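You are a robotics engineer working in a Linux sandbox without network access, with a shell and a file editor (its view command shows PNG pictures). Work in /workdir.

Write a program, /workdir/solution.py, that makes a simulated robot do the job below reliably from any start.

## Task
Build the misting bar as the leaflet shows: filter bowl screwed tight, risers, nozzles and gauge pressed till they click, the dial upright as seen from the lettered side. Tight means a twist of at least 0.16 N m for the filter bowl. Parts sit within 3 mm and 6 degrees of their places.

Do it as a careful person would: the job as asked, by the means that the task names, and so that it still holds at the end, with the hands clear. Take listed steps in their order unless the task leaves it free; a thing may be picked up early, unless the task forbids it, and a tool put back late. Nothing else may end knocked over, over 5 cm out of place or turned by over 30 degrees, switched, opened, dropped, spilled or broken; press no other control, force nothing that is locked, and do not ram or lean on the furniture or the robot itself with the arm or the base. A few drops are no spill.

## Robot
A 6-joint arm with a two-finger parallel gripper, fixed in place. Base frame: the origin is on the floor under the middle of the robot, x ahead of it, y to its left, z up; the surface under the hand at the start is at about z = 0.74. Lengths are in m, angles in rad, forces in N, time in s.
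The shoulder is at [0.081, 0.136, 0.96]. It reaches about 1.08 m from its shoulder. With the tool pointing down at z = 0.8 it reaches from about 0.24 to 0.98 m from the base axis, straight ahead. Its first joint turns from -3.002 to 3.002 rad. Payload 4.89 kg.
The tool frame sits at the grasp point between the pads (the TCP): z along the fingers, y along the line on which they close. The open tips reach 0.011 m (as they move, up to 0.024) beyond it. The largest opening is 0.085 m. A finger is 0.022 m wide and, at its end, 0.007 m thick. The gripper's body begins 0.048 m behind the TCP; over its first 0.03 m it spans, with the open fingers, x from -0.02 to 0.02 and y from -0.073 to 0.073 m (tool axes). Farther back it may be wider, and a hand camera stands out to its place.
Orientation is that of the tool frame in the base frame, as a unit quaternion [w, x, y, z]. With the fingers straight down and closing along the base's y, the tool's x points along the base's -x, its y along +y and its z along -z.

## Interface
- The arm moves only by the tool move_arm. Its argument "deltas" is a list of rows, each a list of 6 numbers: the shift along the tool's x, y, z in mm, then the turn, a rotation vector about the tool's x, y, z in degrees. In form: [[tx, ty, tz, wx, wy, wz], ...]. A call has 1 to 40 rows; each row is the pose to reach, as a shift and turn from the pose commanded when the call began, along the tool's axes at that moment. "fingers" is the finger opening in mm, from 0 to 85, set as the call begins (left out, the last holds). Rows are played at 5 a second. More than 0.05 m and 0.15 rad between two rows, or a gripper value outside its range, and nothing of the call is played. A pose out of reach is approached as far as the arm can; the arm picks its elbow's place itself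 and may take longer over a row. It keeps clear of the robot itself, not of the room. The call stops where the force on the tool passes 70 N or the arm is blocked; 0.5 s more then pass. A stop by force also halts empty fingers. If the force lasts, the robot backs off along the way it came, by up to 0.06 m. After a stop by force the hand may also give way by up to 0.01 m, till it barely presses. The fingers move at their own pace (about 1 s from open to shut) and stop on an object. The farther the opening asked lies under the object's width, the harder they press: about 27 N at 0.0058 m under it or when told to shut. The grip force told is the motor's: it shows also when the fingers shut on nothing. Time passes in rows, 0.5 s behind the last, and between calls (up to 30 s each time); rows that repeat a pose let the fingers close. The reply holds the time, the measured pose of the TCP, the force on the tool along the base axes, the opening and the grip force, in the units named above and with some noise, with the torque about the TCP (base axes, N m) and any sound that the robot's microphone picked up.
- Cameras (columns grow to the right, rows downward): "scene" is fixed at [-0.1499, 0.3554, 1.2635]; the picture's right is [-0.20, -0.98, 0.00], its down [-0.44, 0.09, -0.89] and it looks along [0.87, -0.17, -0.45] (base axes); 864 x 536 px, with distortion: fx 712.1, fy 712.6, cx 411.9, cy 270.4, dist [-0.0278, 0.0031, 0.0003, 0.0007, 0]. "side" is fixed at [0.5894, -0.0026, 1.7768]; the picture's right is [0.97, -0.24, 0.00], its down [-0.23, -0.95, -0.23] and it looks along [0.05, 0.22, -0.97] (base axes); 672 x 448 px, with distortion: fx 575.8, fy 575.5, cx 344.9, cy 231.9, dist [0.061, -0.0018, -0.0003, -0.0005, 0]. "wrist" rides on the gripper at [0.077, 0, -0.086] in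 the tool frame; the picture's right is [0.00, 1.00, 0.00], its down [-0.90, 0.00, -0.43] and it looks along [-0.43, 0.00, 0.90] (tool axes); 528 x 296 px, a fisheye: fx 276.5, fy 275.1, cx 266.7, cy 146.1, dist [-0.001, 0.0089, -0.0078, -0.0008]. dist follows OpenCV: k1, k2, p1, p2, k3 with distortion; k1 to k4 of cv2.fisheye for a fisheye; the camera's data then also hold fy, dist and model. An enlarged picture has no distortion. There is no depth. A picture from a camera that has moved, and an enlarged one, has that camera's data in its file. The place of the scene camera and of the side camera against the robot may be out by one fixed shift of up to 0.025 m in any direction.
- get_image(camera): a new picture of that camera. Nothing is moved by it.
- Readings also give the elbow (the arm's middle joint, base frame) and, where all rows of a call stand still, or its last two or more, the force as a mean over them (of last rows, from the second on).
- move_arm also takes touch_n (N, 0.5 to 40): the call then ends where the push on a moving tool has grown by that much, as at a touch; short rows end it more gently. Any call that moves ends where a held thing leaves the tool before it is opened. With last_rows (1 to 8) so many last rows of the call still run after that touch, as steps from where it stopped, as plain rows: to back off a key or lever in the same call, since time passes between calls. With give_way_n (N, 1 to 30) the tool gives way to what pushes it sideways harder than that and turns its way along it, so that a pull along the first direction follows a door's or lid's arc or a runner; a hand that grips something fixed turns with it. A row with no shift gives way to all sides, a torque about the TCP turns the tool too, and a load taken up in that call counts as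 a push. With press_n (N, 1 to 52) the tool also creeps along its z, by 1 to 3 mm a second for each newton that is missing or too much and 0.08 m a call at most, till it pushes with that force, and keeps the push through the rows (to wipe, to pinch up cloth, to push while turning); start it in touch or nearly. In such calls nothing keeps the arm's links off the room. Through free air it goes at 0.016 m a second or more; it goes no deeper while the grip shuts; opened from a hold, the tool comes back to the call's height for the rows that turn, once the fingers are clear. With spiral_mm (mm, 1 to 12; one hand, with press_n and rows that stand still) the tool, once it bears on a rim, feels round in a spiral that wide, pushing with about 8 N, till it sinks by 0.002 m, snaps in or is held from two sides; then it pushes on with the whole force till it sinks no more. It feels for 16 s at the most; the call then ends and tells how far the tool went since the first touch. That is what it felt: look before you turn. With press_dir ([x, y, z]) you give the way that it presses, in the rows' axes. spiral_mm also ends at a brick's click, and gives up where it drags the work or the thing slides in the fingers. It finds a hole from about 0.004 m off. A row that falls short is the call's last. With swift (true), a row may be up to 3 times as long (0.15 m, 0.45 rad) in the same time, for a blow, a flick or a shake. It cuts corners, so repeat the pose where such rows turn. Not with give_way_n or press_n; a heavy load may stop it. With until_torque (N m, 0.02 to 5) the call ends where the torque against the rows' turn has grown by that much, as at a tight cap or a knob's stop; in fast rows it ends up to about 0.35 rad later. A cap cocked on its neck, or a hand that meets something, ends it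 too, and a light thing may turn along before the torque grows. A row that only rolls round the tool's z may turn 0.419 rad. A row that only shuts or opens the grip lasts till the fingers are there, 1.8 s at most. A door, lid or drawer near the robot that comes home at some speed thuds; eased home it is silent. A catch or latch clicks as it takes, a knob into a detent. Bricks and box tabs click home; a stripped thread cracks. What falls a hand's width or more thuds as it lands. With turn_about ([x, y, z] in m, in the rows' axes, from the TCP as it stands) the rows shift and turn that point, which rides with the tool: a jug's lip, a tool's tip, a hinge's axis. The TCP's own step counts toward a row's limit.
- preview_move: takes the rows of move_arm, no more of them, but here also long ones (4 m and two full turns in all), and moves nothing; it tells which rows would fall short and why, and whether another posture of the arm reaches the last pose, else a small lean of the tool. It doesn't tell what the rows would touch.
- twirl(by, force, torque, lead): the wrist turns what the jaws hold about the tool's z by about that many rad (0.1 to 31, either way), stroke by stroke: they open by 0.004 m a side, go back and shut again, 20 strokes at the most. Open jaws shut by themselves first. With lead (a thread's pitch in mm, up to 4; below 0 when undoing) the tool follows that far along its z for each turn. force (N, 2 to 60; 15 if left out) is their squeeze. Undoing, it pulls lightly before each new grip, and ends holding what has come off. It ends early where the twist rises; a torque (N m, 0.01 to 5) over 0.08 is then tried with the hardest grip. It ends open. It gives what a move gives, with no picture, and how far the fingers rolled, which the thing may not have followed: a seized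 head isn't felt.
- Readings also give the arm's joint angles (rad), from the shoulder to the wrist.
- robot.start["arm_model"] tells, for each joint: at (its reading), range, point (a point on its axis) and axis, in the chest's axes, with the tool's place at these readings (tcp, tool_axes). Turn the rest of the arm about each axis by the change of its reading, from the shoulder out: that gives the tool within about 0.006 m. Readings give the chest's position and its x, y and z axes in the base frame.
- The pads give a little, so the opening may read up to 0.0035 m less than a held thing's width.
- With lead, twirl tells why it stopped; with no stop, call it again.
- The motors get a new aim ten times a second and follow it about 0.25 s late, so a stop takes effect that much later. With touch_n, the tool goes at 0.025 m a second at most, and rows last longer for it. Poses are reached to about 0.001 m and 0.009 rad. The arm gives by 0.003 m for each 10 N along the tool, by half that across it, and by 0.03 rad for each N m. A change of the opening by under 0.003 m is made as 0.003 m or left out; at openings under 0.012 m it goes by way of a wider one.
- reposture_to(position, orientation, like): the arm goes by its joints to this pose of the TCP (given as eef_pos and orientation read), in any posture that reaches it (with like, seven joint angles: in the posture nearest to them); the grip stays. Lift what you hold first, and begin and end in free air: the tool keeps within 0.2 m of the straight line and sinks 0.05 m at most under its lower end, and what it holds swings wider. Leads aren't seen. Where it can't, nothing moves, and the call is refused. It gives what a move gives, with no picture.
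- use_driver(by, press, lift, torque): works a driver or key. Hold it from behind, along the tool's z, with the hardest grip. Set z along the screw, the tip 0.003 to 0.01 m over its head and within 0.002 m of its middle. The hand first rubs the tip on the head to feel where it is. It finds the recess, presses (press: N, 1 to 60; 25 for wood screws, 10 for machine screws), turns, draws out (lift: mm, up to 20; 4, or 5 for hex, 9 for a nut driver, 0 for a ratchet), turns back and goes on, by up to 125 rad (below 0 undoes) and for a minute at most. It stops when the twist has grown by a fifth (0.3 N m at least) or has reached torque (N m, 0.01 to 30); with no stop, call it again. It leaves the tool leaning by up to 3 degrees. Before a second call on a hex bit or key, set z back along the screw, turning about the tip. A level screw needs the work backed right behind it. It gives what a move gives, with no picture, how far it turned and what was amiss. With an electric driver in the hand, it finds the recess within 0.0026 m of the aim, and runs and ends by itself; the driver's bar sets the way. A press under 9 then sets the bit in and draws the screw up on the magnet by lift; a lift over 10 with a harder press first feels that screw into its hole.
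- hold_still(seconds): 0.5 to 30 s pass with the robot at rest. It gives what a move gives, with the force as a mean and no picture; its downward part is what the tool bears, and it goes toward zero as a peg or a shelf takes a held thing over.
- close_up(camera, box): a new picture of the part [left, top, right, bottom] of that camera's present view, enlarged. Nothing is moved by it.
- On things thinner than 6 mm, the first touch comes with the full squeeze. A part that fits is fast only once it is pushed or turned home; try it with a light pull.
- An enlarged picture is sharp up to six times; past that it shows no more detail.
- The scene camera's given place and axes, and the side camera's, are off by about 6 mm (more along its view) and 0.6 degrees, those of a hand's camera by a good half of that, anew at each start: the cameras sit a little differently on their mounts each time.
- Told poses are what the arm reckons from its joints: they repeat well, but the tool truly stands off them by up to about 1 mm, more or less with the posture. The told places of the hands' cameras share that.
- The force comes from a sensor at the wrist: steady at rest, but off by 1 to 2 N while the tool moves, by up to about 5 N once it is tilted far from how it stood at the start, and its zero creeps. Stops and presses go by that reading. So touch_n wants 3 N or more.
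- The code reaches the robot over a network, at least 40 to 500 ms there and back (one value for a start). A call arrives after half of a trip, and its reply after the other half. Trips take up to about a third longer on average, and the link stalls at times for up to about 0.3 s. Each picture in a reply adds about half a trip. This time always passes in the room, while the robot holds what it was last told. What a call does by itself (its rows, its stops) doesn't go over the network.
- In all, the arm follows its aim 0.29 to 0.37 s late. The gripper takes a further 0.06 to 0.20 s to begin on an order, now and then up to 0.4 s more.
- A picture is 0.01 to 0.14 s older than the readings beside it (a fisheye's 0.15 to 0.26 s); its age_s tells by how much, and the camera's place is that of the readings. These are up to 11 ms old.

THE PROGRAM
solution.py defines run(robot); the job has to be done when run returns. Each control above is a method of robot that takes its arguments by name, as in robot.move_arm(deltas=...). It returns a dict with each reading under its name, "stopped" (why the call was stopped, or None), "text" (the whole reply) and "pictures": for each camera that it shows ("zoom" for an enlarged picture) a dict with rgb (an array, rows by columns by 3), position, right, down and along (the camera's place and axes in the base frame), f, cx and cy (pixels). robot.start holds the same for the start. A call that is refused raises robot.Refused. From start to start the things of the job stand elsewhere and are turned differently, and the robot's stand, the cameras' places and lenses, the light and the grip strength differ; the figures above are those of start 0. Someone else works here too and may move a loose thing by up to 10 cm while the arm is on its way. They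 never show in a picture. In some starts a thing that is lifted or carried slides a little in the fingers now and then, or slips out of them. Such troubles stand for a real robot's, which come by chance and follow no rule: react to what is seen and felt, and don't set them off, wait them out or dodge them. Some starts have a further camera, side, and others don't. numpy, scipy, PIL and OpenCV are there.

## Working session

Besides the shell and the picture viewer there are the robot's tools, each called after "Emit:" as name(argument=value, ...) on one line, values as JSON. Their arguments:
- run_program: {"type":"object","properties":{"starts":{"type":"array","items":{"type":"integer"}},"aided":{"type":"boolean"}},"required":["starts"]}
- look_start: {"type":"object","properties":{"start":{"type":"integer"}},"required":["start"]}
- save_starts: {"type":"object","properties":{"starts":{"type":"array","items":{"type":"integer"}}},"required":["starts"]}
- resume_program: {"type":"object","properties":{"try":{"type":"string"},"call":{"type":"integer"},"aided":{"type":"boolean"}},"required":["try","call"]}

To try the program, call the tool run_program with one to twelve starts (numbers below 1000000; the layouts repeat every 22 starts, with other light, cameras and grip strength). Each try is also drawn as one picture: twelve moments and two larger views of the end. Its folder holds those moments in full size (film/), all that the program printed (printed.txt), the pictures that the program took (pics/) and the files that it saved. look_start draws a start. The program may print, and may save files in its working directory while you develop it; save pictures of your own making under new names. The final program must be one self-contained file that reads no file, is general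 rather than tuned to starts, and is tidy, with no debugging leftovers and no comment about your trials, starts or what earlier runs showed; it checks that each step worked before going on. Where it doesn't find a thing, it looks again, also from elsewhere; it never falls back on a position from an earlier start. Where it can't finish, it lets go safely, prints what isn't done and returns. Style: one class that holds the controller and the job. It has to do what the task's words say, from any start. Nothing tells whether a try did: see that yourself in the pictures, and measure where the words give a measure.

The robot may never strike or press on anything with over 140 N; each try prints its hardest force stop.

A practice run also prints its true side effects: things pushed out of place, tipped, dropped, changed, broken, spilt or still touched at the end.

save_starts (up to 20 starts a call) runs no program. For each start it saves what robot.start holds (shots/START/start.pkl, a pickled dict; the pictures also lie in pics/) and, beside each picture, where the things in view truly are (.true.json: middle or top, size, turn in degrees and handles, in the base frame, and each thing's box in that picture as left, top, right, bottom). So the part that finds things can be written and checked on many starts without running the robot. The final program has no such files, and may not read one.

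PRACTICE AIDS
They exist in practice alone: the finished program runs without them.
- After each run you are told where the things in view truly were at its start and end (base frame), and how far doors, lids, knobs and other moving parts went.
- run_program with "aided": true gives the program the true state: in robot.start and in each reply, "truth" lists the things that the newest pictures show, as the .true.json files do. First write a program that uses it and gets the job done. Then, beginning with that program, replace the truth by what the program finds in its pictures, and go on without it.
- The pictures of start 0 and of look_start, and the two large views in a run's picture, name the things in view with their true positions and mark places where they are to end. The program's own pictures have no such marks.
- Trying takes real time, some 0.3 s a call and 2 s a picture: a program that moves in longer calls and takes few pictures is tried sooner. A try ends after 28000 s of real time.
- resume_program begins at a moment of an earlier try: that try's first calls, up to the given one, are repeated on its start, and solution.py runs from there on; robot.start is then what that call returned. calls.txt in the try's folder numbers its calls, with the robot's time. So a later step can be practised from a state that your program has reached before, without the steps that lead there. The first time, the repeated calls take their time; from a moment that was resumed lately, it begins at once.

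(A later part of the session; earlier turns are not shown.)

```bash
cd /workdir; sed -n 860,1290p core.py
```

```text
    def on_map(self, layer, points):
        cells = np.rint((((points - self.origin) @ self.axes)[..., :2] - MAP_CORNER) / CELL).astype(int)
        column, row = np.moveaxis(np.clip(cells, 0, [len(MAP_X) - 1, len(MAP_Y) - 1]), -1, 0)
        return layer[row, column]

    def hidden(self, pictures, heights):
        """For each height, the cells that no picture sees through to the bare table or to a known thing."""
        corners = np.mgrid[-1:2:2, -1:2:2, -1:2:2].reshape(3, -1).T
        hidden = np.ones((len(heights), len(MAP_Y), len(MAP_X)), bool)
        for picture in pictures:
            bare = (picture.classes & WOOD > 0) & (picture.tones[..., 1] + picture.tones[..., 2] > -0.07)
            bare = (bare & (picture.tones[..., 0] > -0.35)).astype(np.uint8)
            known = [box.middle + corners * box.half @ box.axes.T for box in self.body + self.racks]
            known += [self.samples(part, picture.position)[:, :3] for part in self.fittings + self.parts]
            for pixels, depth in (self.project(picture, points) for points in known):
                if depth.min() > 0.05:
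                    outline = cv2.convexHull(pixels.astype(np.int32))
                    cv2.polylines(cv2.fillConvexPoly(bare, outline, 1), [outline], True, 1, 9)
            bare = cv2.erode(bare * np.isinf(picture.near), np.ones((3, 3)))
            bare = cv2.morphologyEx(bare, cv2.MORPH_OPEN, np.ones((9, 9)))
            hidden &= [self.flatten(picture, bare, height) == 0 for height in heights]
        return hidden

    def find_clutter(self, pictures):
        """Marks the cells that lie off the table or under big things such as the leaflet."""
        hidden = self.hidden(pictures, [0.0])[0]
        self.clutter = cv2.morphologyEx(hidden.astype(np.uint8), cv2.MORPH_OPEN, np.ones((17, 17))) > 0
        self.table_end = MAP_X[np.sum(~hidden, axis=0) * CELL > 0.15].max()
        self.table_front = MAP_Y[np.sum(~hidden, axis=1) * CELL > 0.25].min()

    def map_obstacles(self, pictures):
        """Works out the distance to everything on the table that is neither the manifold, a rack nor a part."""
        x, y = np.meshgrid(MAP_X, MAP_Y)
        heights = np.arange(0, CLUTTER_TOP, 2 * CELL)
        blocked = self.hidden(pictures, heights) & (y > self.table_front + 0.015) & (x < self.table_end - 0.015)
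        footprint = ndimage.binary_opening(blocked[0] & blocked[1], np.ones((5, 5)))
        near = ndimage.distance_transform_edt(~footprint) * CELL < 0.045
        for level, height in enumerate(heights):
            blocked[level] &= near if height < 0.14 else blocked[level - 1]
        # The leaflet stands behind the manifold and leans back from its lower edge.
        labels = ndimage.label(self.clutter & (y > 0.04) & (y < 0.3) & (x < self.table_end - 0.015))[0]
        behind = labels[(labels > 0) & (np.abs(x) < 0.2)]
        if len(behind) * CELL ** 2 > 0.005:
            leaflet = labels == np.bincount(behind).argmax()
            columns = leaflet.any(axis=0)
            slope, offset = stats.theilslopes(MAP_Y[leaflet.argmax(axis=0)][columns], MAP_X[columns], method="joint")[:2]
            above = heights[:, None, None] > 0.012 + LEAFLET_SLOPE * (y - offset - slope * x)
            blocked &= ~(above & (ndimage.distance_transform_edt(~leaflet) * CELL < 0.05))
        blocked = ndimage.binary_opening(blocked, np.ones((1, 2, 2)))[:, ::2, ::2]
        self.distances = ndimage.distance_transform_edt(~blocked).astype(np.float32) * 2 * CELL - CELL

    # ---- surveying ----

    def fixed_views(self):
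        """Pictures from the cameras in the room, and then from the hand as it turns on the spot."""
        for camera, shot in self.robot.start["pictures"].items():
            if camera != "wrist":
                box = [0, 0, *shot["rgb"].shape[1::-1]]
                yield self.develop(self.call("close_up", camera=camera, box=box)["pictures"]["zoom"])
        for roll in (0.0, -1.4, -2.8, 1.4, 2.8):
            self.follow(self.between([self.q, np.r_[self.q[:5], roll]]), fingers=OPEN / MM)
            yield self.photo(self.p + self.R @ [0, 0, 0.3], 0.5)

    def find_manifold(self):
        """Spots the manifold from afar and makes sure of it from above; returns that picture."""
        self.shift(max(TABLE_Z + 0.34 - self.p[2], 0) * UP, 0.04)
        for picture in self.fixed_views():
            for _ in range(3):
                score, origin, axes = self.spot_manifold(picture)
                if score < 0.17:
                    break
                self.place_manifold(origin, axes)
                if np.isfinite(picture.near).any() and score > 0.28 and self.register([picture], 0.012) > 0.2:
                    return picture
                self.viewpoint(self.origin, 0.46, self.axes @ [0, -0.5, 1], 0.0)
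                picture = self.photo(self.origin, 0.36)
        raise RuntimeError("the manifold is nowhere to be seen")

    def sweep(self):
        """Looks at the whole bench from many sides; yields each picture."""
        for (x, y), lean, roll in SURVEY:
            if self.viewpoint(self.bench(x, y), 0.46, self.axes @ np.r_[lean, 1], roll):
                yield self.photo(self.bench(x, y), 0.30)

    def survey(self):
        """Learns where the manifold, the racks, the parts and all else stand, and how the hand camera sits."""
        views, close_ups = [self.find_manifold()], []
        self.wood = views[0].wood
        self.find_clutter(views)
        for view in self.sweep():
            views.append(view)
            if len(views) < 4:
                self.find_clutter(views)
            ports = min(self.bench(np.array([-0.1, 0.09]), 0, BAR_TOP), key=lambda p: np.linalg.norm(p - self.p))
            if 2 < len(views) < 10:
                close_ups.append(self.photo(ports, 0.09))
        if self.register(views + close_ups, 0.014, [0.003] * 3 + [0.006] * 3) < 0.3:
            raise RuntimeError("the manifold cannot be measured")
        self.find_racks(views)
        self.find_clutter(views)
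        self.find_parts(KIT, views)
        self.map_obstacles(views)

    def remeasure(self):
        """Measures the manifold anew: it stands loose on the table, and work on it can shift it."""
        before, self.disturbed = self.bar, False
        for slack in (0.005, 0.014):
            spot, direction = self.fittings[2].foot, self.bar.axes @ [0, -0.5, 1]
            pictures = [self.photo(spot, 0.14) for roll in (-1.5, 1.5) if self.viewpoint(spot, 0.3, direction, roll)]
            if self.register(pictures, slack, lift=0.01 * MM) > 0.4:
                return
            self.place_manifold(before.origin, before.axes)
            self.viewpoint(before.origin, 0.46, direction, 0.0)
            score, origin, axes = self.spot_manifold(self.photo(before.origin, 0.36))
            if score > 0.1:
                self.place_manifold(np.r_[origin[:2], before.origin[2]], axes)
        self.place_manifold(before.origin, before.axes)

    def forget(self, part):
        """Drops a part from the known ones, and notes where to look for it."""
        self.parts = [other for other in self.parts if other is not part]
        self.last_seen = np.r_[middle(part)[:2], self.origin[2]]
        self.held = None if part is self.held else self.held

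    @contextmanager
    def without(self, part, *stand_ins):
        """Leaves a part out of the known ones for a while."""
        known, self.parts = self.parts, [other for other in self.parts if other is not part] + list(stand_ins)
        try:
            yield
        finally:
            self.parts = known

    def loose(self, name):
        return [part for part in self.parts if part.name == name and not part.seated]

    def take_stock(self, pictures):
        """Forgets loose parts that the pictures no longer show in their places, and looks for all that are missing."""
        for part in [part for part in self.parts if not part.seated or part.name == "strainer"
                     and self.solids(middle(part) + 0.02 * UP) > 0]:
            showing = [picture for picture in pictures if self.lookup(picture, middle(part), picture.near)[1]]
            if len(showing) > 1 and self.suits([part], showing, 0.002) < 0.35:
                self.forget(part)
        missing = list(KIT)
        for part in self.parts:
            missing.remove(part.name)
        self.find_parts(missing, pictures)

    def locate(self, name):
        """A loose part of this name. Where a part has gone missing, it looks there first, and then everywhere."""
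        if self.last_seen is not None:
            spot, self.last_seen, pictures = self.last_seen, None, []
            for lean in ((0, -0.7), (0.5, 0.2), (-0.5, 0.2), (0, 0)):
                if self.viewpoint(spot, 0.34, self.axes @ np.r_[lean, 1]):
                    pictures.append(self.photo(spot, 0.19))
            self.take_stock(pictures)
            self.last_seen = None
        if not self.loose(name):
            self.take_stock(list(self.sweep()))
        if not self.loose(name):
            raise RuntimeError("it is nowhere to be seen")
        return max(self.loose(name), key=self.promise)

    def laid_flat(self, part, pictures):
        """The part fitted as lying on the table, if that suits the pictures about as well; else the part as it is."""
        axis = unit(part.axis * [1, 1, 0] + 1e-9)
        centre = np.r_[middle(part)[:2], self.origin[2] + part.shape.radius]
        if part.name == "bowl" or abs(part.axis[2]) > 0.15 or abs(middle(part)[2] - centre[2]) > 0.003:
            return part
        flat = piece(part.name, centre - axis * part.shape.length / 2, axis)
        flat.score = self.fit([flat], pictures, [0.003, 0.003, 0.0002, 0.001, 0.001, 0.1], 0.003)
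        return flat if flat.score > part.score - 0.04 else part

    def study(self, part, first=None):
        """Measures a part anew, in any pose, from here and from a little aside; returns the pictures."""
        radius = part.shape.length / 2 + 0.02
        pictures = [first or self.photo(middle(part), radius)]
        if self.sidestep(0.045, OPEN):
            pictures.append(self.photo(middle(part), radius))
        with self.without(part):
            found = piece(part.name, part.foot, part.axis)
            found.score = self.fit([found], pictures, [0.004] * 3 + [0.1] * 3, 0.008)
            height = part.shape.keys[0][1] * MM
            found = max(found, self.recognise(part.name, found.foot + height * found.axis, height, pictures),
                        key=lambda trial: self.credit(trial) + 0.03 * trial.axis[2])
            found = self.laid_flat(found, pictures)
            present = self.credit(found) and min(self.suits([found], [picture], 0) for picture in pictures) > 0.4
        if not present:
            self.forget(part)
            self.empty_spots.append(middle(part))
            raise RuntimeError("it is not where it was")
        part.foot, part.axis, part.score = found.foot, found.axis, found.score
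        return pictures

    # ---- planning grasps ----

    def grasps(self, form):
        """Ways to hold a shape across its axis: its foot and axis in the tool frame, and how firm the hold is."""
        grid = np.meshgrid(np.radians(np.arange(-165, 181, 15)), np.array([-7.5, -4, 0, 4, 7.5]) * MM,
                           np.array([0.5, 2, 3.5, 5, 6.5, 8, 10, 13, 18]) * MM, form.grips)
        angle, aside, deep, grip = (g.ravel() for g in grid)
        axis = np.stack([np.sin(angle), 0 * angle, -np.cos(angle)], -1)
        foot = np.stack([aside, 0 * aside, self.tip(form.girth) - deep], -1) - grip[:, None] * axis
        heights = np.arange(0.25, form.length / MM, 0.5) * MM
        line = foot[:, None] + heights[:, None] * axis[:, None]
        back = self.tip(form.girth) - line[..., 2]
        on_pad = np.minimum.reduce([0.011 - np.abs(line[..., 0]), back, 0.037 - back])
        excess = np.interp(heights, form.h, form.r) - form.girth / 2
        contact = np.sum(np.clip(on_pad / 0.005, 0, 1) * (np.abs(excess) < 0.3 * MM), axis=1) * 0.5 * MM
        keep = (contact > 2 * MM) & ~np.any((on_pad > -0.003) & (excess > 0.3 * MM), axis=1)
        keep &= (grip == form.grips[0]) | (aside == 0) & (np.abs(axis[:, 0]) > 0.6)
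        firm = np.sqrt(np.minimum(contact / min(contact.max(), 0.02), 1)) - 8 * np.abs(aside)
        firm -= 2 * np.abs(deep - 0.013) + 0.3 * (grip != form.grips[0])
        if form is SHAPES["gauge"]:
            firm -= 0.4 * ~self.faces_lens(axis)
        return Record(foot=foot[keep], axis=axis[keep], firm=firm[keep], central=(aside == 0)[keep] & (deep[keep] > 0.009))

    @staticmethod
    def faces_lens(axis):
        """Whether the hand camera can see the top of a part that is held with this axis in the tool frame."""
        return axis @ unit(LENS) > 0.4

    def poses(self, grasps, foot, axis):
        """Tool poses for each grasp, at each azimuth about the axis, of a part that is placed thus."""
        first = across(axis)[0] if abs(axis[2]) < 0.9 else unit(np.cross(axis, np.cross(self.R[:, 1], axis)))
        y = turn(AZIMUTHS[:, None] * axis) @ first
        world = np.stack([np.cross(y, axis), y, 0 * y + axis], -1)
        inner = np.reshape(grasps.axis, (-1, 3))
        y = unit([0, 1, 0] - inner * inner[:, 1:2])
        R = world @ np.stack([np.cross(y, inner), y, inner], -2)[:, None]
        return foot - (R @ np.reshape(grasps.foot, (-1, 1, 3, 1)))[..., 0], R

    @staticmethod
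    def uprightness(R):
        """Zero for a tool that points straight down, less as it leans, and minus infinity where it leans too far."""
        return np.where(R[..., 2, 2] < -0.2, -0.3 * np.arccos(np.clip(-R[..., 2, 2], -1, 1)) ** 2, -np.inf)

    def ease(self, p, R, part, opening, rise, placed=True):
        """How well tool poses suit closing on the part, and rising from there: 0 at best, minus infinity at worst."""
        size, p, R = p.shape[:-1], p.reshape(-1, 3), R.reshape(-1, 3, 3)
        ease, closed = self.uprightness(R), min(part.shape.girth, opening)
        lowest = p[:, 2] + R[:, 2, 2] * self.tip(closed) - np.abs(R[:, 2, :2]) @ [0.011, closed / 2 + 0.007]
        ease[lowest < TABLE_Z] = -np.inf
        rows = np.flatnonzero(np.isfinite(ease))
        low, high = self.postures(p[rows], R[rows]), self.postures(p[rows] + rise * UP, R[rows])
        gap = np.where(np.abs(high - low).sum(axis=1) < 2, 1.0, -1.0)
        for q, width, skip in ((low, opening, [] if placed else [part]), (low, closed, [part]),
                               ((low + high) / 2, opening, [part]), (high, opening, [part])):
            good = gap > 0.8 * MM
            if good.any():
                gap[good] = np.minimum(gap[good], self.clearance(q[good], width, skip, 0.005))
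        strain = np.maximum(0.6 - high[:, 2], 0) + np.maximum(np.abs(low[:, 4] - 1.5) - 0.8, 0)
        strain += 0.3 * sum(np.abs(high - q).max(axis=1) < 0.3 for q in self.dead_ends)
        cost = 1.2 * (1 - gap / 0.005) ** 2 + strain + 0.02 * np.abs(high - self.q).sum(axis=1)
        ease[rows] -= np.where(gap > 0.8 * MM, cost, np.inf)
        return ease.reshape(size)

    def rests(self, part):
        """Poses in which the part could lie in the open; those with its top toward the robot come first."""
        spots = self.bench(*np.meshgrid(MAP_X[::4], MAP_Y[MAP_Y > self.table_front + 0.07][::4])).reshape(-1, 3)
        free = np.minimum.reduce([self.solids(spots + 0.01 * UP, [part], 0.08), self.room(spots + 0.01 * UP),
                                  self.room(spots + 0.1 * UP) - 0.06])
        merit = free - 0.15 * np.abs(np.linalg.norm((spots - SHOULDER)[:, :2], axis=1) - 0.62)
        merit -= 0.02 * np.linalg.norm(spots - part.foot, axis=1)
        places = []
        for _ in range(3):
            places.append(np.r_[spots[np.argmax(merit), :2], TABLE_Z + part.shape.radius])
            merit[np.linalg.norm(spots - places[-1], axis=1) < 0.1] = -np.inf
        rests = []
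        for angles in ([0], [50, -50], [100, -100], [180]):
            for place in places:
                axes = heading(np.arctan2(*(SHOULDER - place)[1::-1]) + np.radians(angles))
                rests += [piece(part.name, place - axis * part.shape.length / 2, axis) for axis in axes]
        return rests

    def leaning(self, rest, pitch):
        """A pose with one end raised from a lying one, so that a part which is let go in it falls into the other."""
        axis = np.cos(pitch) * rest.axis + np.sin(pitch) * UP
        part = piece(rest.name, rest.foot + (rest.axis - axis) * rest.shape.length * (pitch < 0), axis)
        part.foot[2] += self.origin[2] - underside(part)
        return part

    def choose(self, part, goal, least=-np.inf, lift=MM):
        """The best grasp that takes the part to this height over the goal, if there is one of the least merit."""
        grasps, best = self.grasps(part.shape), None
        p, R = self.poses(grasps, part.foot, part.axis)
        goal_p, goal_R = self.poses(grasps, goal.foot + lift * UP, goal.axis)
        bound = grasps.firm + self.uprightness(R).max(axis=1) + self.uprightness(goal_R).max(axis=1)
        for spare, handicap in ((0.014, 0.0), (0.008, 0.1)):
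            opening = 2 * part.shape.radius + spare
            for rows in np.array_split(np.argsort(-bound), 16):
                rows = rows[bound[rows] - handicap > least + 0.15]
                if not len(rows):
                    break
                lifting = self.ease(p[rows], R[rows], part, opening, HOVER)
                merit = grasps.firm[rows] + lifting.max(axis=1) - handicap
                good = merit > least
                merit[good] += self.ease(goal_p[rows[good]], goal_R[rows[good]], part, part.shape.girth + 0.01,
                                         part.shape.entry + 0.02, False).max(axis=1)
                if merit.max() > least:
                    least, pose = merit.max(), (rows[np.argmax(merit)], np.argmax(lifting[np.argmax(merit)]))
                    best = Record(p=p[pose], R=R[pose], opening=opening, merit=least, goal=goal)
        return best

    def plan(self, part, goal):
        """A grasp that takes the part to its goal, or else to a rest from which it can be taken better; or None."""
        best = self.choose(part, goal)
        least = best.merit if best else -np.inf
        if least > -0.3:
            return best
        for rest in self.rests(part):
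            there = self.choose(part, self.leaning(rest, -0.42 * (part.axis[2] < -0.7)), least + 0.3, 0.006)
            if there:
                with self.without(part, rest):
                    onward = self.choose(rest, goal, least + 0.3)
                merit = min(there.merit, onward.merit) - 0.3 if onward else min(there.merit, 0) - 1.5
                if merit > least:
                    best, least = there, merit
                if onward and onward.merit > min(there.merit, -0.3):
                    break
        return best

    # ---- handling ----

    def go(self, p, R, width):
        """Travels to a tool pose; one that cannot be reached is avoided from then on."""
        q = self.postures(p[None], R[None])[0]
        if not (np.all(np.isfinite(q)) and self.travel(q, width)):
            self.dead_ends.append(q)
            raise RuntimeError("the way is blocked")

    def shift(self, offset, step=0.015, **options):
        return self.play(*self.line(self.aim[0] + offset, self.aim[1], step), **options)

    def wait(self, rows=1, **options):
        return self.play(*(np.repeat(pose[None], rows, 0) for pose in self.aim), **options)

    def over(self, p, R):
        """The lowest point well over a tool pose at which the hand has room to open wide."""
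        points = p + np.r_[HOVER:0.17:0.02, 0.04, 0.02, 0.0][:, None] * UP
        q = self.postures(points, np.repeat(R[None], len(points), 0))
        return points[np.argmax(self.clearance(q, OPEN, [self.held], 0.01))]

    def rise(self):
        """Lifts the hand straight up into free air."""
        self.play(*self.line(self.over(*self.aim), self.aim[1], 0.015))

    def zero_load(self):
        self.tare, self.load = self.tare + self.load, np.zeros(6)

    def unload(self):
        """Backs off by as much as the arm has given under its load."""
        for least in (4, 7, 7):
            force = self.load[:3] @ self.R
            if np.linalg.norm(force) > least:
                self.shift(self.R @ (force * [0.2, 0.2, 0.4]) * MM, 0.01)

    def clasp(self, part, p, R, opening):
        """Comes down on the part from above with the fingers open, and closes them on it."""
        self.go(p + HOVER * UP, R, opening)
        self.zero_load()
        if not self.play(*self.line(p, R, 0.005), touch_n=6):
            if self.p[2] - p[2] > 0.003:
                raise RuntimeError("the fingers met something")
            self.shift(0.001 * UP)
        self.close(part, opening)

    def close(self, part, opening):
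        self.wait(fingers=0)
        if abs(self.width + 0.0005 - part.shape.girth) > 0.003:
            self.wait(2)
        if abs(self.width + 0.0005 - part.shape.girth) > 0.003:
            self.wait(fingers=opening / MM)
            raise RuntimeError("the fingers did not close on it")
        self.take_up(part, part)

    def take_up(self, part, seen):
        """Notes that the part is in the fingers, in the pose that was seen but centred between them."""
        axis, pinch = unit(seen.axis @ self.R * [1, 0, 1]), nearest(seen, self.p + 0.01 * self.R[:, 2])
        foot = (pinch - self.p) @ self.R * [1, 0, 1] - (pinch - seen.foot) @ seen.axis * axis
        self.held, self.grip = part, Record(foot=foot, axis=axis)
        part.foot, part.axis = self.p + self.R @ foot, self.R @ axis

    def lift(self):
        """Lifts what is in the fingers, gently at first; lets go of it if it turns out to be fast on something."""
        p = self.aim[0] + LIFT * np.linspace(0.2, 1, 10)[:, None] ** 2 * UP
        if not self.play(p, np.repeat(self.aim[1][None], len(p), 0), touch_n=8):
            self.disturbed = True
            self.release()
            raise RuntimeError("it does not come away")

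    def release(self):
        """Lets go without pushing or pulling, and lifts the hand clear."""
        self.unload()
        part, self.held = self.held, None
        self.wait(fingers=(part.shape.girth + 0.01) / MM)
        self.rise()

    def way_out(self, part):
        """The side to which a lying part has to roll the least before it is easy to grasp, or else has most room."""
        best, best_way = -np.inf, None
        for way in np.array([[1], [-1]]) * across(part.axis)[0]:
            for distance in (0.01, 0.02, 0.035, 0.05, 0.07):
                moved = piece(part.name, part.foot + distance * way, part.axis)
                skin = self.samples(moved, middle(moved) + UP)[:, :3]
                if np.minimum(self.solids(skin, [part]), self.room(skin)).min() < 0:
                    break
                with self.without(part, moved):
                    plan = self.choose(moved, moved, best + 15 * distance)
                merit = plan.merit - 15 * distance if plan else distance - 9
                if merit > best:
                    best, best_way = merit, way
        return best_way

    def roll_free(self, part):
        """Rolls a lying part under the shut fingertips, away from whatever is too close to it; True if it could."""
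        side, centre = self.way_out(part) if abs(part.axis[2]) < 0.7 else None, middle(part)
        if side is None:
            return False
        grid = np.meshgrid(np.radians([0, 15, 30, 45, 60]), AZIMUTHS[::2], AZIMUTHS[::6], np.array([-4, -1, 2]) * MM)
        lean, azimuth, yaw, ahead = (g.ravel() for g in grid)
        R = turn(lean[:, None] * heading(azimuth)) @ turn(yaw[:, None] * UP) @ np.stack([np.cross(UP, side), side, -UP], -1)
        edge = np.column_stack([-np.tanh(R[:, 2, :2] * 8) * [0.011, 0.007], 0 * lean + self.tip(0)])
        p = centre + part.shape.girth / 2 * UP + ahead[:, None] * side - (R @ edge[..., None])[..., 0]
        ease = self.ease(p, R, part, 0.0, 0.03, False) - 30 * ahead
        if not np.isfinite(ease).any():
            return False
        best = np.argmax(ease)
        travel = 0.5 * part.shape.radius - ahead[best]
        self.wait(fingers=0)
        self.go(p[best] + 0.03 * UP, R[best], 0.0)
```

```bash
cd /workdir; sed -n 1290,1711p core.py
```

```text
        self.go(p[best] + 0.03 * UP, R[best], 0.0)
        self.zero_load()
        self.shift(-0.034 * UP, 0.002, touch_n=4)
        self.shift(2 * travel * side, 0.003, press_n=5, press_dir=(-UP @ self.R).tolist())
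        self.shift(0.03 * UP, 0.005)
        part.foot = part.foot + travel * side
        return True

    def clear_around(self, part):
        """Lays aside the nearest loose part that leaves no room for a finger beside this one; True if there was one."""
        others = [other for other in self.parts if not other.seated and other is not part]
        gaps = [self.gap_to(part, self.samples(other, middle(part))[:, :3]).min() for other in others]
        for other in (others[k] for k in np.argsort(gaps) if gaps[k] < 0.018):
            if self.choose(other, other):
                self.lay_down(self.pick(other, self.rests(other)[0], clearing=False))
                return True
        return False

    def pick(self, part, goal, clearing=True):
        """Measures the part from close by and lifts it; returns the pose that this grasp can take it to.

        Where it cannot be grasped well, what is in the way is laid aside, or the part is rolled into the open.
        """
        plan = self.plan(part, goal)
        for attempt in range(7):
            if plan:
                self.go(self.over(plan.p, plan.R), plan.R, OPEN)
            else:
                self.viewpoint(middle(part), 0.22, UP)
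            self.study(part)
            plan = self.plan(part, goal)
            cramped = plan is None or plan.merit < -0.6 and attempt < 2 and self.hemmed_in(part)
            if cramped and (clearing and self.clear_around(part) or self.roll_free(part)):
                plan = self.plan(part, goal)
            elif plan is None:
                break
            elif np.trace(self.R.T @ plan.R) > 1 + 2 * np.cos(0.6) or attempt > 2:
                self.clasp(part, plan.p, plan.R, plan.opening)
                self.lift()
                return plan.goal
        raise RuntimeError("there is no way to grasp it")

    def hemmed_in(self, part):
        """Whether the part is lying and something is in the way of a finger on either side of it."""
        beside = np.array([[1], [-1]]) * across(part.axis)[0] * (part.shape.radius + 0.008)
        return abs(part.axis[2]) < 0.5 and self.solids(middle(part) + beside, [part], 0.02).min() < 0.012

    def grip_photo(self):
        """A picture of the held part in which only edges count, since the fingers shade its colours."""
        picture = self.photo(middle(self.held), self.held.shape.length / 2 + 0.015)
        picture.classes = ~np.zeros_like(picture.classes)
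        return picture

    def fit_grip(self, pictures):
        """The pose of the held part that the pictures show, and whether it has slid in the fingers.

        The clear bowl has too few edges to tell.
        """
        part = self.held
        pivot = nearest(part, self.p + 0.01 * self.R[:, 2])
        sight = unit(pivot - pictures[0].position)

        def merit(trial):
            slide = np.linalg.norm(nearest(trial, pivot) - pivot) + abs((trial.foot - part.foot) @ part.axis)
            return trial.score - 5 * slide - 0.2 * np.linalg.norm(trial.axis - part.axis)

        with self.without(part):
            still = piece(part.name, part.foot, part.axis)
            still.score = self.fit([still], pictures, [0.0005] * 3 + [0.005] * 3, 0.001, self.R, pivot=pivot)
            trials = [piece(part.name, pivot + depth * sight + swing @ (part.foot - pivot), swing @ part.axis)
                      for depth in (-0.005, 0.0, 0.005)
                      for swing in turn(np.radians(np.arange(-20, 21, 5))[:, None] * self.R[:, 1])]
            for trial in trials:
                trial.score = self.suits([trial], pictures, 0.009)
            trials = sorted(trials, key=merit)[-4:]
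            for trial in trials:
                spread = [0.004, 0.0007, 0.004, 0.005, 0.05, 0.005]
                trial.score = self.fit([trial], pictures, spread, 0.009, self.R, pivot=pivot)
        best = max(trials, key=merit)
        pictures[0].still, pictures[0].best = still, best  # DEV
        slid = merit(best) > still.score + 0.05 and part.name != "bowl"
        return best if slid else still, slid

    def check_grip(self, free=True):
        """Looks whether the held part has slid in the fingers; returns the picture and the pose that it shows.

        What lies behind the part can pass for it. So a hand that is free to move looks from a second place too.
        """
        picture = self.grip_photo()
        seen, slid = self.fit_grip([picture])
        if slid and free:
            start, first = self.aim, (self.p, self.R)
            self.sidestep(0.02, self.width)
            views = [(picture, *first), (self.grip_photo(), self.p, self.R)]
            self.go(*start, self.width)
            for view, p, R in views:
                view.position, view.axes = self.p + self.R @ R.T @ (view.position - p), view.axes @ R @ self.R.T
            seen, slid = self.fit_grip([view for view, _, _ in views])
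        if slid:
            self.take_up(self.held, seen)
        return picture, seen

    def bring(self, goal, height, lift=MM):
        """Carries the held part to this height over the goal, however it has come to sit in the fingers."""
        part = self.held
        for _ in range(4):
            p, R = self.poses(self.grip, goal.foot + lift * UP, goal.axis)
            ease = self.ease(p[0], R[0], part, part.shape.girth + 0.01, height, False)
            if not np.isfinite(ease).any():
                raise RuntimeError("it sits badly in the fingers")
            self.go(p[0, np.argmax(ease)] + (height - lift) * UP, R[0, np.argmax(ease)], self.width)
            view = self.check_grip()
            if np.linalg.norm(part.foot - goal.foot - height * UP) < 0.008 and part.axis @ goal.axis > np.cos(0.15):
                return view
        raise RuntimeError("it keeps moving in the fingers")

    def lower(self, goal, height, step, **options):
        """Moves the held part in a straight line to this height over the goal; True if nothing stopped it."""
        R = turn(np.cross(self.aim[1] @ self.grip.axis, goal.axis)) @ self.aim[1]
        return self.play(*self.line(goal.foot + height * UP - R @ self.grip.foot, R, step), **options)

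    def lay_down(self, rest):
        self.bring(rest, 0.025, 0.006)
        self.zero_load()
        self.lower(rest, -0.003, 0.002, touch_n=3)
        self.release()

    def press(self, force, rows=8, **options):
        return self.wait(rows, press_n=force, press_dir=(-UP @ self.R).tolist(), **options)

    def insert(self, goal, stop):
        """Slides the held part onto its seat, to this height over it, feeling for the way if it lands on the rim."""
        part, entry = self.held, self.held.shape.entry
        view = self.bring(goal, entry + 0.02)
        if part.name == "gauge" and self.faces_lens(self.grip.axis):
            swing = turn(self.dial_error(*view) * UP)
            R = swing @ turn(np.cross(part.axis, UP)) @ self.R
            p = goal.foot - R @ self.grip.foot
            if self.ease(p, R, part, part.shape.girth + 0.01, entry + 0.02, False) > -1.0:
                self.go(p + (entry + 0.02) * UP, R, self.width)
        self.lower(goal, entry + 0.008, 0.006)
        self.zero_load()
        self.clicked, self.screwed = False, 0.0
        self.lower(goal, stop, 0.003, touch_n=5)
        if self.clicked or part.foot[2] - goal.foot[2] < stop + 0.007:
            return
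        for options in ({}, {"spiral_mm": 4}):
            self.press(7, 5, **options)
            if self.clicked or part.foot[2] - goal.foot[2] < min(0.7 * entry, stop + 0.014):
                return
        raise RuntimeError("it does not go in")

    def swivel(self, part, angle, step=0.14, **options):
        """Turns the hand about the part's upright axis."""
        swings = turn(np.linspace(0, angle, int(abs(angle) / step) + 2)[1:, None] * UP)
        return self.play(part.foot + swings @ (self.aim[0] - part.foot), swings @ self.aim[1], **options)

    def grip_to_turn(self, part, angle, opening):
        """Grips the part on its seat such that it can be turned; returns how much of the angle one stroke allows."""
        grasps = self.grasps(part.shape)
        p, R = (pose[grasps.central] for pose in self.poses(grasps, part.foot, UP))
        ease = self.ease(p, R, part, opening, HOVER)
        q = self.joints(p.reshape(-1, 3), R.reshape(-1, 3, 3)).reshape(*ease.shape, 6)
        way, best = int(np.sign(angle)) or 1, (-np.inf, None, 0)
        smooth = np.abs(np.roll(q, -way, 1) - q).sum(axis=2) < 1.5
        for steps in range(1, min(int(abs(angle) / AZIMUTHS[1]) + 2, 20)):
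            ease = np.where(smooth, np.minimum(ease, np.roll(ease, -way, 1)), -np.inf)
            reach = min(steps * AZIMUTHS[1], abs(angle))
            merit = grasps.firm[grasps.central, None] + ease + 0.5 * np.log(reach + 0.01)
            if merit.max() > best[0]:
                best = merit.max(), np.unravel_index(merit.argmax(), merit.shape), way * reach
        if best[1] is None:
            raise RuntimeError("there is no room to turn it")
        self.clasp(part, p[best[1]], R[best[1]], opening)
        return best[2]

    def push(self, part):
        """Presses the part home from above with the shut fingertips."""
        angle = np.radians([0, 15, -15, 30, -30])
        axis = np.stack([np.sin(angle), 0 * angle, -np.cos(angle)], -1)
        touch = np.stack([-0.005 * np.sign(angle), 0 * angle, 0 * angle + self.tip(0)], -1)
        p, R = self.poses(Record(foot=touch - part.shape.length * axis, axis=axis), part.foot, UP)
        ease = self.ease(p, R, part, 0.0, 0.04, False)
        if not np.isfinite(ease).any():
            raise RuntimeError("there is no room to push it")
        best = np.unravel_index(ease.argmax(), ease.shape)
        self.wait(fingers=0)
        self.go(p[best] + 0.03 * UP, R[best], 0.0)
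        self.zero_load()
        self.shift(-0.036 * UP, 0.002, touch_n=4)
        self.press(36 if part.shape.clicks else 8, 12)
        self.unload()
        self.rise()

    # ---- the job ----

    def dial_error(self, picture, gauge):
        """The turn about the vertical that would set the dial upright, read from its red needle."""
        first = unit(np.cross(np.cross(gauge.axis, self.bar.axes[:, 0]), gauge.axis))
        grid = np.mgrid[-140:141, -140:141].transpose(1, 2, 0) * 0.1 * MM
        face = gauge.foot + gauge.shape.length * gauge.axis + grid @ [first, np.cross(gauge.axis, first)]
        tint, seen = self.lookup(picture, face, picture.tones[..., 1])
        seen &= np.linalg.norm(grid, axis=2) < 0.014
        red = tint[seen] - np.median(tint[seen]) if seen.mean() > 0.4 else np.zeros(1)
        if np.percentile(red, 99.5) < 0.08:
            raise RuntimeError("its dial cannot be read")
        spots = grid[seen][red > 0.45 * np.percentile(red, 99.5)]
        way = cv2.fitLine((spots / MM).astype(np.float32), cv2.DIST_HUBER, 0.3, 0.001, 0.001)[:2, 0]
        way = way * np.sign(way @ spots.mean(axis=0))
        return (NEEDLE - np.arctan2(way[1], way[0]) + np.pi) % (2 * np.pi) - np.pi

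    def set_dial(self, gauge, goal):
        """Turns the gauge in its port, before it is pressed home, until the dial is upright."""
        for _ in range(12):
            if self.held and self.faces_lens(self.grip.axis):
                error = self.dial_error(*self.check_grip(free=False))
                if abs(error) < np.radians(1.5):
                    return
                if abs(error) < 0.2:
                    self.swivel(gauge, error)
                    continue
                self.release()
            else:
                if self.held:
                    self.release()
                self.viewpoint(middle(gauge), 0.2, UP)
                error = self.dial_error(self.study(gauge)[0], gauge)
            gauge.foot, gauge.axis = goal.foot + MM * UP, UP
            self.swivel(gauge, self.grip_to_turn(gauge, error, gauge.shape.girth + 0.012))
            if abs(error) < 0.1 and not self.faces_lens(self.grip.axis):
                return
        raise RuntimeError("its dial does not come upright")

    def tighten(self, bowl, goal):
        """Screws the bowl down, stroke by stroke, until it resists with more than the twist that is asked for.

        The twist is taken from how the load falls as the fingers open, since the sensor's zero moves with the wrist.
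        """
        if self.held:
            self.release()
        opening = bowl.shape.girth + 0.02
        bowl.foot, bowl.axis = goal.foot + THREAD_DEPTH * UP, UP
        stroke = self.grip_to_turn(bowl, -2 * np.pi, opening)
        start, self.disturbed = self.aim, True
        for _ in range(60):
            self.zero_load()
            step = 0.14 if self.screwed - stroke < 0.9 * THREAD_ANGLE else 0.07
            if not self.swivel(bowl, stroke, step, until_torque=1.2 * TIGHT):
                for _ in range(4):
                    if self.twist(bowl) < 1.6 * TIGHT:
                        self.swivel(bowl, -0.035)
            self.wait(2)
            twist, self.held = self.twist(bowl), None
            self.wait(fingers=opening / MM)
            self.wait(2)
            back = np.arctan2(np.cross(self.R[:, 1], start[1][:, 1])[2], start[1][:, 1] @ self.R[:, 1])
            back = (back + 0.3) % (2 * np.pi) - 0.3
            self.screwed += back
            if twist - self.twist(bowl) > TIGHT:
                return self.rise()
            if self.screwed > 2 * THREAD_ANGLE:
                break
            bowl.foot, bowl.axis = goal.foot + THREAD_DEPTH * UP, UP
            self.swivel(bowl, back)
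            self.play(*self.line(*start, 0.01))
            self.close(bowl, opening)
        self.screwed = 0.0
        raise RuntimeError("it does not come tight")

    def twist(self, part):
        """The torque on the hand about the part's upright axis."""
        return self.load[5] + np.cross(self.p - part.foot, self.load[:3])[2]

    def captive(self):
        """Whether the held part, which has not clicked, resists a light pull or a push to either side."""
        self.unload()
        self.shift(0.004 * UP, 0.002)
        self.clicked = self.load[2] < -7
        pushes = []
        for way in () if self.clicked else (0.003, -0.006, 0.003):
            self.shift(way * self.R[:, 1], 0.002)
            self.wait(2)
            pushes.append(self.load[:3] @ self.R[:, 1])
        self.shift(-0.003 * UP, 0.002)
        return self.clicked or pushes[1] - pushes[0] > 3

    @staticmethod
    def upright_on(part, goal):
        """Whether the part stands in its seat, home or not."""
        offset = part.foot - goal.foot
        return np.hypot(*offset[:2]) < 0.005 and part.axis[2] > np.cos(0.12) and abs(offset[2]) < 0.011

    def secure(self, part, goal):
        """Takes a part that is in its seat the rest of the way, lets go of it and checks that it is home."""
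        if part.name == "bowl":
            self.tighten(part, goal)
            if self.screwed > 0.75 * THREAD_ANGLE:
                part.foot, part.axis, part.seated = goal.foot, UP, True
                return
        elif part.name == "gauge" and not self.clicked:
            self.set_dial(part, goal)
        for force in (22, 28):
            if self.held and part.shape.clicks and not self.clicked:
                self.press(force)
        if self.held and part.shape.clicks and not self.clicked and not self.captive():
            self.lift()
            self.set_aside()
            raise RuntimeError("it missed its seat")
        if self.held:
            self.release()
        for pushes in range(3):
            self.wait(fingers=OPEN / MM)
            pressed = self.clicked or pushes or not part.shape.clicks
            part.foot, part.axis = goal.foot, UP
            glance = self.photo(middle(part), part.shape.length / 2 + 0.02)
            part.score = self.suits([part], [glance], 0.002)
            if part.score < 0.6 or part.name == "bowl" or part.shape.clicks and not self.clicked:
                self.study(part, glance)
            if not self.upright_on(part, goal):
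                raise RuntimeError("it is not in its seat")
            if pressed and part.foot[2] - goal.foot[2] < 0.003:
                part.foot, part.axis, part.seated = goal.foot, UP, True
                return
            if part.name == "bowl" or pushes == 2:
                raise RuntimeError("it is not home")
            self.push(part)

    def install(self, goal):
        """Tries to fit a part of the goal's kind in the goal's pose, and ends with an empty hand.

        A part that stands in its seat but will not go home is taken out again at every other try.
        """
        name, failures, stubborn = goal.name, 0, False
        stop = {"bowl": THREAD_DEPTH - 0.001, "gauge": 0.004}.get(name, -0.001)
        self.clicked = False
        for _ in range(8):
            fitting = False
            try:
                if self.held and (failures > 1 or self.held.name != name):
                    failures = 0
                    self.set_aside()
                if self.disturbed and not self.held:
                    self.remeasure()
                part = self.held or self.locate(name)
                part = next((other for other in self.loose(name) if self.upright_on(other, goal)), part)
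                stubborn = not self.held and not stubborn and self.upright_on(part, goal)
                if not self.held and not stubborn:
                    reached = self.pick(part, goal)
                    if reached is not goal:
                        self.lay_down(reached)
                        continue
                fitting = True
                if self.held:
                    self.insert(goal, stop)
                return self.secure(part, goal)
            except RuntimeError as trouble:
                print(f"{name}: {trouble}")
                failures += 1
                self.disturbed |= fitting
                self.back_off(goal)
        if self.held:
            self.set_aside()

    def back_off(self, goal):
        """Gets the hand into free air after a step went wrong; a part that is in its seat is left there."""
        try:
            if self.held and self.upright_on(self.held, goal):
                self.release()
            elif self.clearance(self.q[None], self.width, [self.held], laden=bool(self.held))[0] < 0.02:
                self.rise()
        except RuntimeError as trouble:
            print(f"{goal.name}: {trouble}")

    def set_aside(self):
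        """Lays the held part down in the open."""
        part = self.held
        rests = [(self.leaning(rest, pitch), 0.02 * k + 0.3 * abs(pitch))
                 for k, rest in enumerate(self.rests(part)) for pitch in (0, -0.5, 0.5, 1.0)]
        ease = [self.ease(*self.poses(self.grip, rest.foot + 0.006 * UP, rest.axis), part, part.shape.girth + 0.01,
                          0.03, False).max() - cost for rest, cost in rests]
        rest = rests[np.argmax(ease)][0]
        self.lay_down(rest)
        if abs(rest.axis[2]) > 0.1:
            self.forget(part)

    def undone(self, goals):
        return [goal for goal in goals
                if not any(part.seated and part.name == goal.name and self.upright_on(part, goal) for part in self.parts)]

    def build(self):
        """Goes through the steps in their order; where one fails, it looks over the whole bench and tries again."""
        for attempt in range(3):
            if attempt:
                self.take_stock(list(self.sweep()))
            for step in self.steps:
                for goal in self.undone(step):
                    self.install(goal)
                if self.undone(step):
                    break
            else:
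                return

    def work(self):
        """Does the job, leaves the hand empty and clear, and tells what is not done."""
        for stage in (self.survey, self.build):
            try:
                stage()
            except Exception as trouble:
                print(f"Stopped: {trouble}")
                break
        try:
            if self.held:
                self.set_aside()
            self.rise()
        except RuntimeError as trouble:
            print(f"While clearing away: {trouble}")
        missing = [goal.name for step in self.steps for goal in self.undone(step)]
        print(f"Not fitted: {', '.join(missing)}." if missing else "The misting bar is built.")


def run(robot):
    Assembler(robot).work()
```

```bash
cd /workdir; ls runs | tail -20; cat devlog.py; cat sm.sh; cat t_q.py
```

```text
026_start302
026_start303
026_start304
027_start210
028_start209
029_start209
030_start301
030_start304
030_start305
030_start306
030_start307
030_start308
030_start309
030_start310
030_start311
030_start312
034_start307
035_start307
036_start307
037_start307
from core import *
import core, pickle, time, json, os, functools, traceback
from dev import truth_part, overlay
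LOG=None
np.set_printoptions(suppress=True,linewidth=200)
def log(*a):
    print(*a,file=LOG,flush=True)
class Proxy:
    def __init__(s,robot,n=0): s.r=robot; s.start=robot.start; s.n=n; s.Refused=robot.Refused; s.truth=[]; s.A=None; s.last=None; s.clock=0; s.pn=0
    def __getattr__(s,name):
        f=getattr(s.r,name)
        def call(**kw):
            try: rep=f(**kw)
            except s.Refused as e:
                log('REFUSED',name,e); raise
            s.n+=1; s.clock=rep.get('clock',s.clock)
            if rep.get('truth'): s.truth=rep['truth']
            if name=='close_up': s.last=rep['pictures']['zoom']; s.pn+=1
            if name=='move_arm':
                o={k:(np.round(v,2).tolist() if k=='press_dir' else round(float(v),2)) for k,v in kw.items() if k not in('deltas','press_dir')}
                A=s.A; P=(np.array(rep['eef_pos'])-A.origin)@A.axes*1e3
                extra={k:v for k,v in rep.items() if k not in('stopped','text','clock','eef_pos','orientation','force','torque','gripper_width','gripper_force','joint angles','elbow','chest position','chest axes','truth','pictures','mean force') and not k.startswith(('joints allow','stopped in'))}
                log(f"      #{s.n} t{s.clock:.0f} n{len(kw['deltas'])}",o or '',np.round(P,1),'F',np.round(rep['force'],1),'Tz',round(rep['torque'][2],2),'w',round(rep['gripper_width']*1e3,1),(rep['stopped'] or '').replace('stopped in row','STOP').replace('the force on the tool changed by as much as was asked','touch').split('; the comm')[0],extra or '')
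            return rep
        return call
class Dev(Assembler):
    def B(s,p): return np.round((p-s.origin)@s.axes*1e3,1)
    def desc(s,p): return f"{p.name} foot{s.B(p.foot)} ax{np.round(p.axis@s.axes,2)} sc{p.score:.2f}"
    def vs(s,p):
        T=[q for q in map(truth_part,s.robot.truth) if q and q.name==p.name]
        if not T: return ''
        q=min(T,key=lambda q:np.linalg.norm(middle(q)-middle(p)))
        return f"err{np.round((middle(p)-middle(q))@s.axes*1e3,1)} {np.degrees(np.arccos(np.clip(p.axis@q.axis,-1,1))):.0f}d"
    def photo(s,*a):
        P=super().photo(*a); P.rgb=s.robot.last['rgb']; P.n=s.robot.n; P.hand=(s.p,s.R,s.width); s.pics=s.pics[-3:]+[P]; return P
    def draw(s,tag,part,pics):
        for P in pics:
            try: cv2.imwrite(f'ov/{P.n:04d}_{tag}.jpg',overlay(s,P,[part]),[1,85])
            except Exception as e: log('draw',e)
    def dump(s,tag,**kw):
        st={k:v for k,v in s.__dict__.items() if k not in('robot','pics','reply','distances','clutter')}
        pics=[Record(**{**P.__dict__,'blurred':{},'tones':None,'classes':None,'near':None}) for P in kw.pop('pics')]
        pickle.dump(dict(state=st,pics=pics,truth=s.robot.truth,**kw),open(f'ov/{s.robot.n:04d}_{tag}.pkl','wb'))
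    def study(s,part,*a,**k):
        before=piece(part.name,part.foot,part.axis); n=s.robot.n
        try: return super().study(part,*a,**k)
        finally:
            pics=[P for P in s.pics if P.n>n]; log('   study',s.desc(part),s.vs(part)); s.draw('study',part,pics)
            if s.keep: s.dump('study',pics=pics,part=part,before=before)
    def check_grip(s,*a,**k):
        part=s.held; before=piece(part.name,part.foot,part.axis); g=s.grip; f0=g.foot
        P,seen=super().check_grip(*a,**k)
        log('   grip',s.desc(part),'was',s.vs(before),'moved',np.round((s.grip.foot-f0)*1e3,1),'phi',round(np.degrees(np.arctan2(g.axis[0],-g.axis[2])),1),s.vs(part),f'| still {P.still.score:.2f} best {P.best.score:.2f}',s.vs(P.best)); s.draw('grip',seen,[P])
        if s.keep: s.dump('grip',pics=[P],part=part,before=before)
        return P,seen
    def plan(s,part,goal,*a,**k):
        t=time.process_time(); r=super().plan(part,goal,*a,**k)
        if r is None: log(f'   plan None {time.process_time()-t:.1f}s'); return r
        ax=part.axis@r.R
        log(f"   plan merit {r.merit:.2f} phi {np.degrees(np.arctan2(ax[0],-ax[2])):.0f} tilt {np.degrees(np.arccos(-r.R[2,2])):.0f} open {r.opening*1e3:.0f}",'' if r.goal is goal else 'VIA '+s.desc(r.goal),f'{time.process_time()-t:.1f}s'); return r
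    def dial_error(s,*a):
        e=super().dial_error(*a); log('   dial',round(np.degrees(e),1)); return e
    def checkpoint(s):
        st={k:v for k,v in s.__dict__.items() if k not in('robot','pics')}
        pickle.dump(st,open(f'ck_{s.robot.n}.pkl','wb')); log(f'CHECKPOINT {s.robot.n}')
    def install(s,goal):
        if s.only is not None and s.count>=s.only: raise KeyboardInterrupt
        s.count+=1; s.checkpoint(); log('INSTALL',s.desc(goal)); t=s.robot.clock
        r=super().install(goal); log(f'DONE {goal.name} {s.robot.clock-t:.0f}s'); return r
    def survey(s):
        if s.parts: return
        try: super().survey()
        except Exception: log(traceback.format_exc()); raise
        log('SURVEY',np.round(s.origin,4),np.round(s.mount*1e3,1),len(s.parts),'racks',len(s.racks))
        for p in s.parts: log('   ',s.desc(p))
    def build(s):
        try: return super().build()
        except Exception: log(traceback.format_exc()); raise
    def remeasure(s):
        b=s.bar; t=s.robot.clock; super().remeasure(); T=[q for q in s.robot.truth if 'manifold' in q['name']]
        log('REMEASURE',np.round((s.bar.origin-b.origin)@b.axes*1e3,1),round(np.degrees(np.arcsin(s.bar.axes[:,0]@b.axes[:,1])),2),'truth',T and (np.round((np.array(T[0]['centre'])-s.bar.origin)@b.axes*1e3,1)[:2],T[0]['yaw'],round(np.degrees(np.arctan2(s.bar.axes[1,0],s.bar.axes[0,0])),2)),round(s.robot.clock-t))
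    def register(s,*a,**k):
        r=super().register(*a,**k)
        if s.keep and s.distances is not None and a[0]: s.dump('register',pics=a[0],part=s.fittings[0],before=s.fittings[0])
        log('   register',round(r,2)); return r
    def twist(s,p):
        r=super().twist(p); log('      twist',round(r,2)); return r
def traced(name):
    f=getattr(Dev,name)
    @functools.wraps(f)
    def g(s,*a,**k):
        log('  >',name)
        try: return f(s,*a,**k)
        except RuntimeError as e:
            log('  !',name,e); raise
    setattr(Dev,name,g)
for n in 'locate pick clasp release bring insert secure grip_to_turn roll_free clear_around push set_dial tighten lay_down set_aside back_off take_stock captive'.split():
    if hasattr(Dev,n): traced(n)
def run(robot,ck=None,only=None,keep=False):
    global LOG
    LOG=open('log.txt','w'); os.makedirs('ov',exist_ok=True); t=time.time()
    R=Proxy(robot,int(ck.split('_')[-1][:-4]) if ck else 0)
    if ck:
        A=Dev.__new__(Dev); A.__dict__.update(pickle.load(open(ck,'rb'))); A.robot=R
        for p in A.parts+A.fittings: p.shape=SHAPES[p.name]
        A.note(robot.start)
    else: A=Dev(R)
    R.A=A; A.pics=[]; A.only=only; A.count=0; A.keep=keep
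    try: A.work() if hasattr(A,'work') else A.build()
    except KeyboardInterrupt: A.checkpoint()
    except Exception: log(traceback.format_exc()); print(traceback.format_exc()[-600:])
    print(f'calls {R.n} pics {R.pn} clock {R.clock:.0f} real {time.time()-t:.0f} cpu {time.process_time():.0f}')
#!/bin/bash
# sm.sh rundirs : troubles only
for r in "$@"; do echo "== $r"; python3 - "$r" <<'P'
import sys,re
L=open(f'/workdir/runs/{sys.argv[1]}/log.txt').read().split('\n'); out=[]; last=''; n=''
for l in L:
    m=re.match(r' +#(\d+)',l)
    if m: n=m[1]
    if l.startswith('SURVEY'): out.append('S'+l.split(']')[-1])
    elif l.startswith('REMEAS'): out.append('<R'+re.sub(' +',' ',l[9:]).replace('array','').replace('np.float64','')+'>')
    elif l.startswith('DONE'): w=l.split(); out.append((w[1][0] if len(w)>3 else '')+w[-2][:3]+w[-1][:-1])
    elif l.startswith('  ! '):
        t=l.split(' ',4)[4]
        if t!=last: out.append(f'[#{n} {t}]')
        last=t; continue
    elif re.match(r'  > (roll_free|clear_around|push|captive|set_aside)',l): out.append(f'<{l[4:]}#{n}>')
    elif ' grip ' in l and not re.search(r'moved \[ ?-?0\. +-?0\. +-?0\.\]',l): out.append(f'<slid#{n} '+re.sub(' +',' ',l[l.index('was'):l.index('|')])+'>')
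    elif ' grip ' in l and (m:=re.search(r'was err\[([^\]]*)',l)) and max(abs(float(v)) for v in m[1].split())>3: out.append(f'<off#{n} {m[1]}>')
    elif 'Error' in l or 'REFUSED' in l: out.append(l[:150])
    elif 'thud' in l or 'crack' in l or '70 N' in l or 'blocked' in l: out.append(f'<#{n} '+re.sub(' +',' ',l[l.index(' w '):])[:70]+'>')
    last=''
print(*out)
P
done
from dev import *
import pickle,glob,sys
np.set_printoptions(suppress=True,precision=2,linewidth=200)
R={}
for f in glob.glob('shots/*/start.pkl'):
    s=int(f.split('/')[1]); A=mk(pickle.load(open(f,'rb'))); q=A.joints(A.p[None],A.R[None])[0]
    R.setdefault(s%22,[]).append((s,A.p,A.q,np.abs(q-A.q).max()<0.05,np.isfinite(A.postures(A.p[None],A.R[None])).all()))
for l in sorted(R):
    if len(R[l])>2 or any(not(r[3] and r[4]) for r in R[l]):
        print('L',l,*[f"{s}:{q[0]:.2f}"+('' if a and b else f' ODD{p}{q}{a}{b}') for s,p,q,a,b in sorted(R[l],key=lambda r:r[0])])
st=pickle.load(open('shots/307/start.pkl','rb')); print(st['arm_model'])
```

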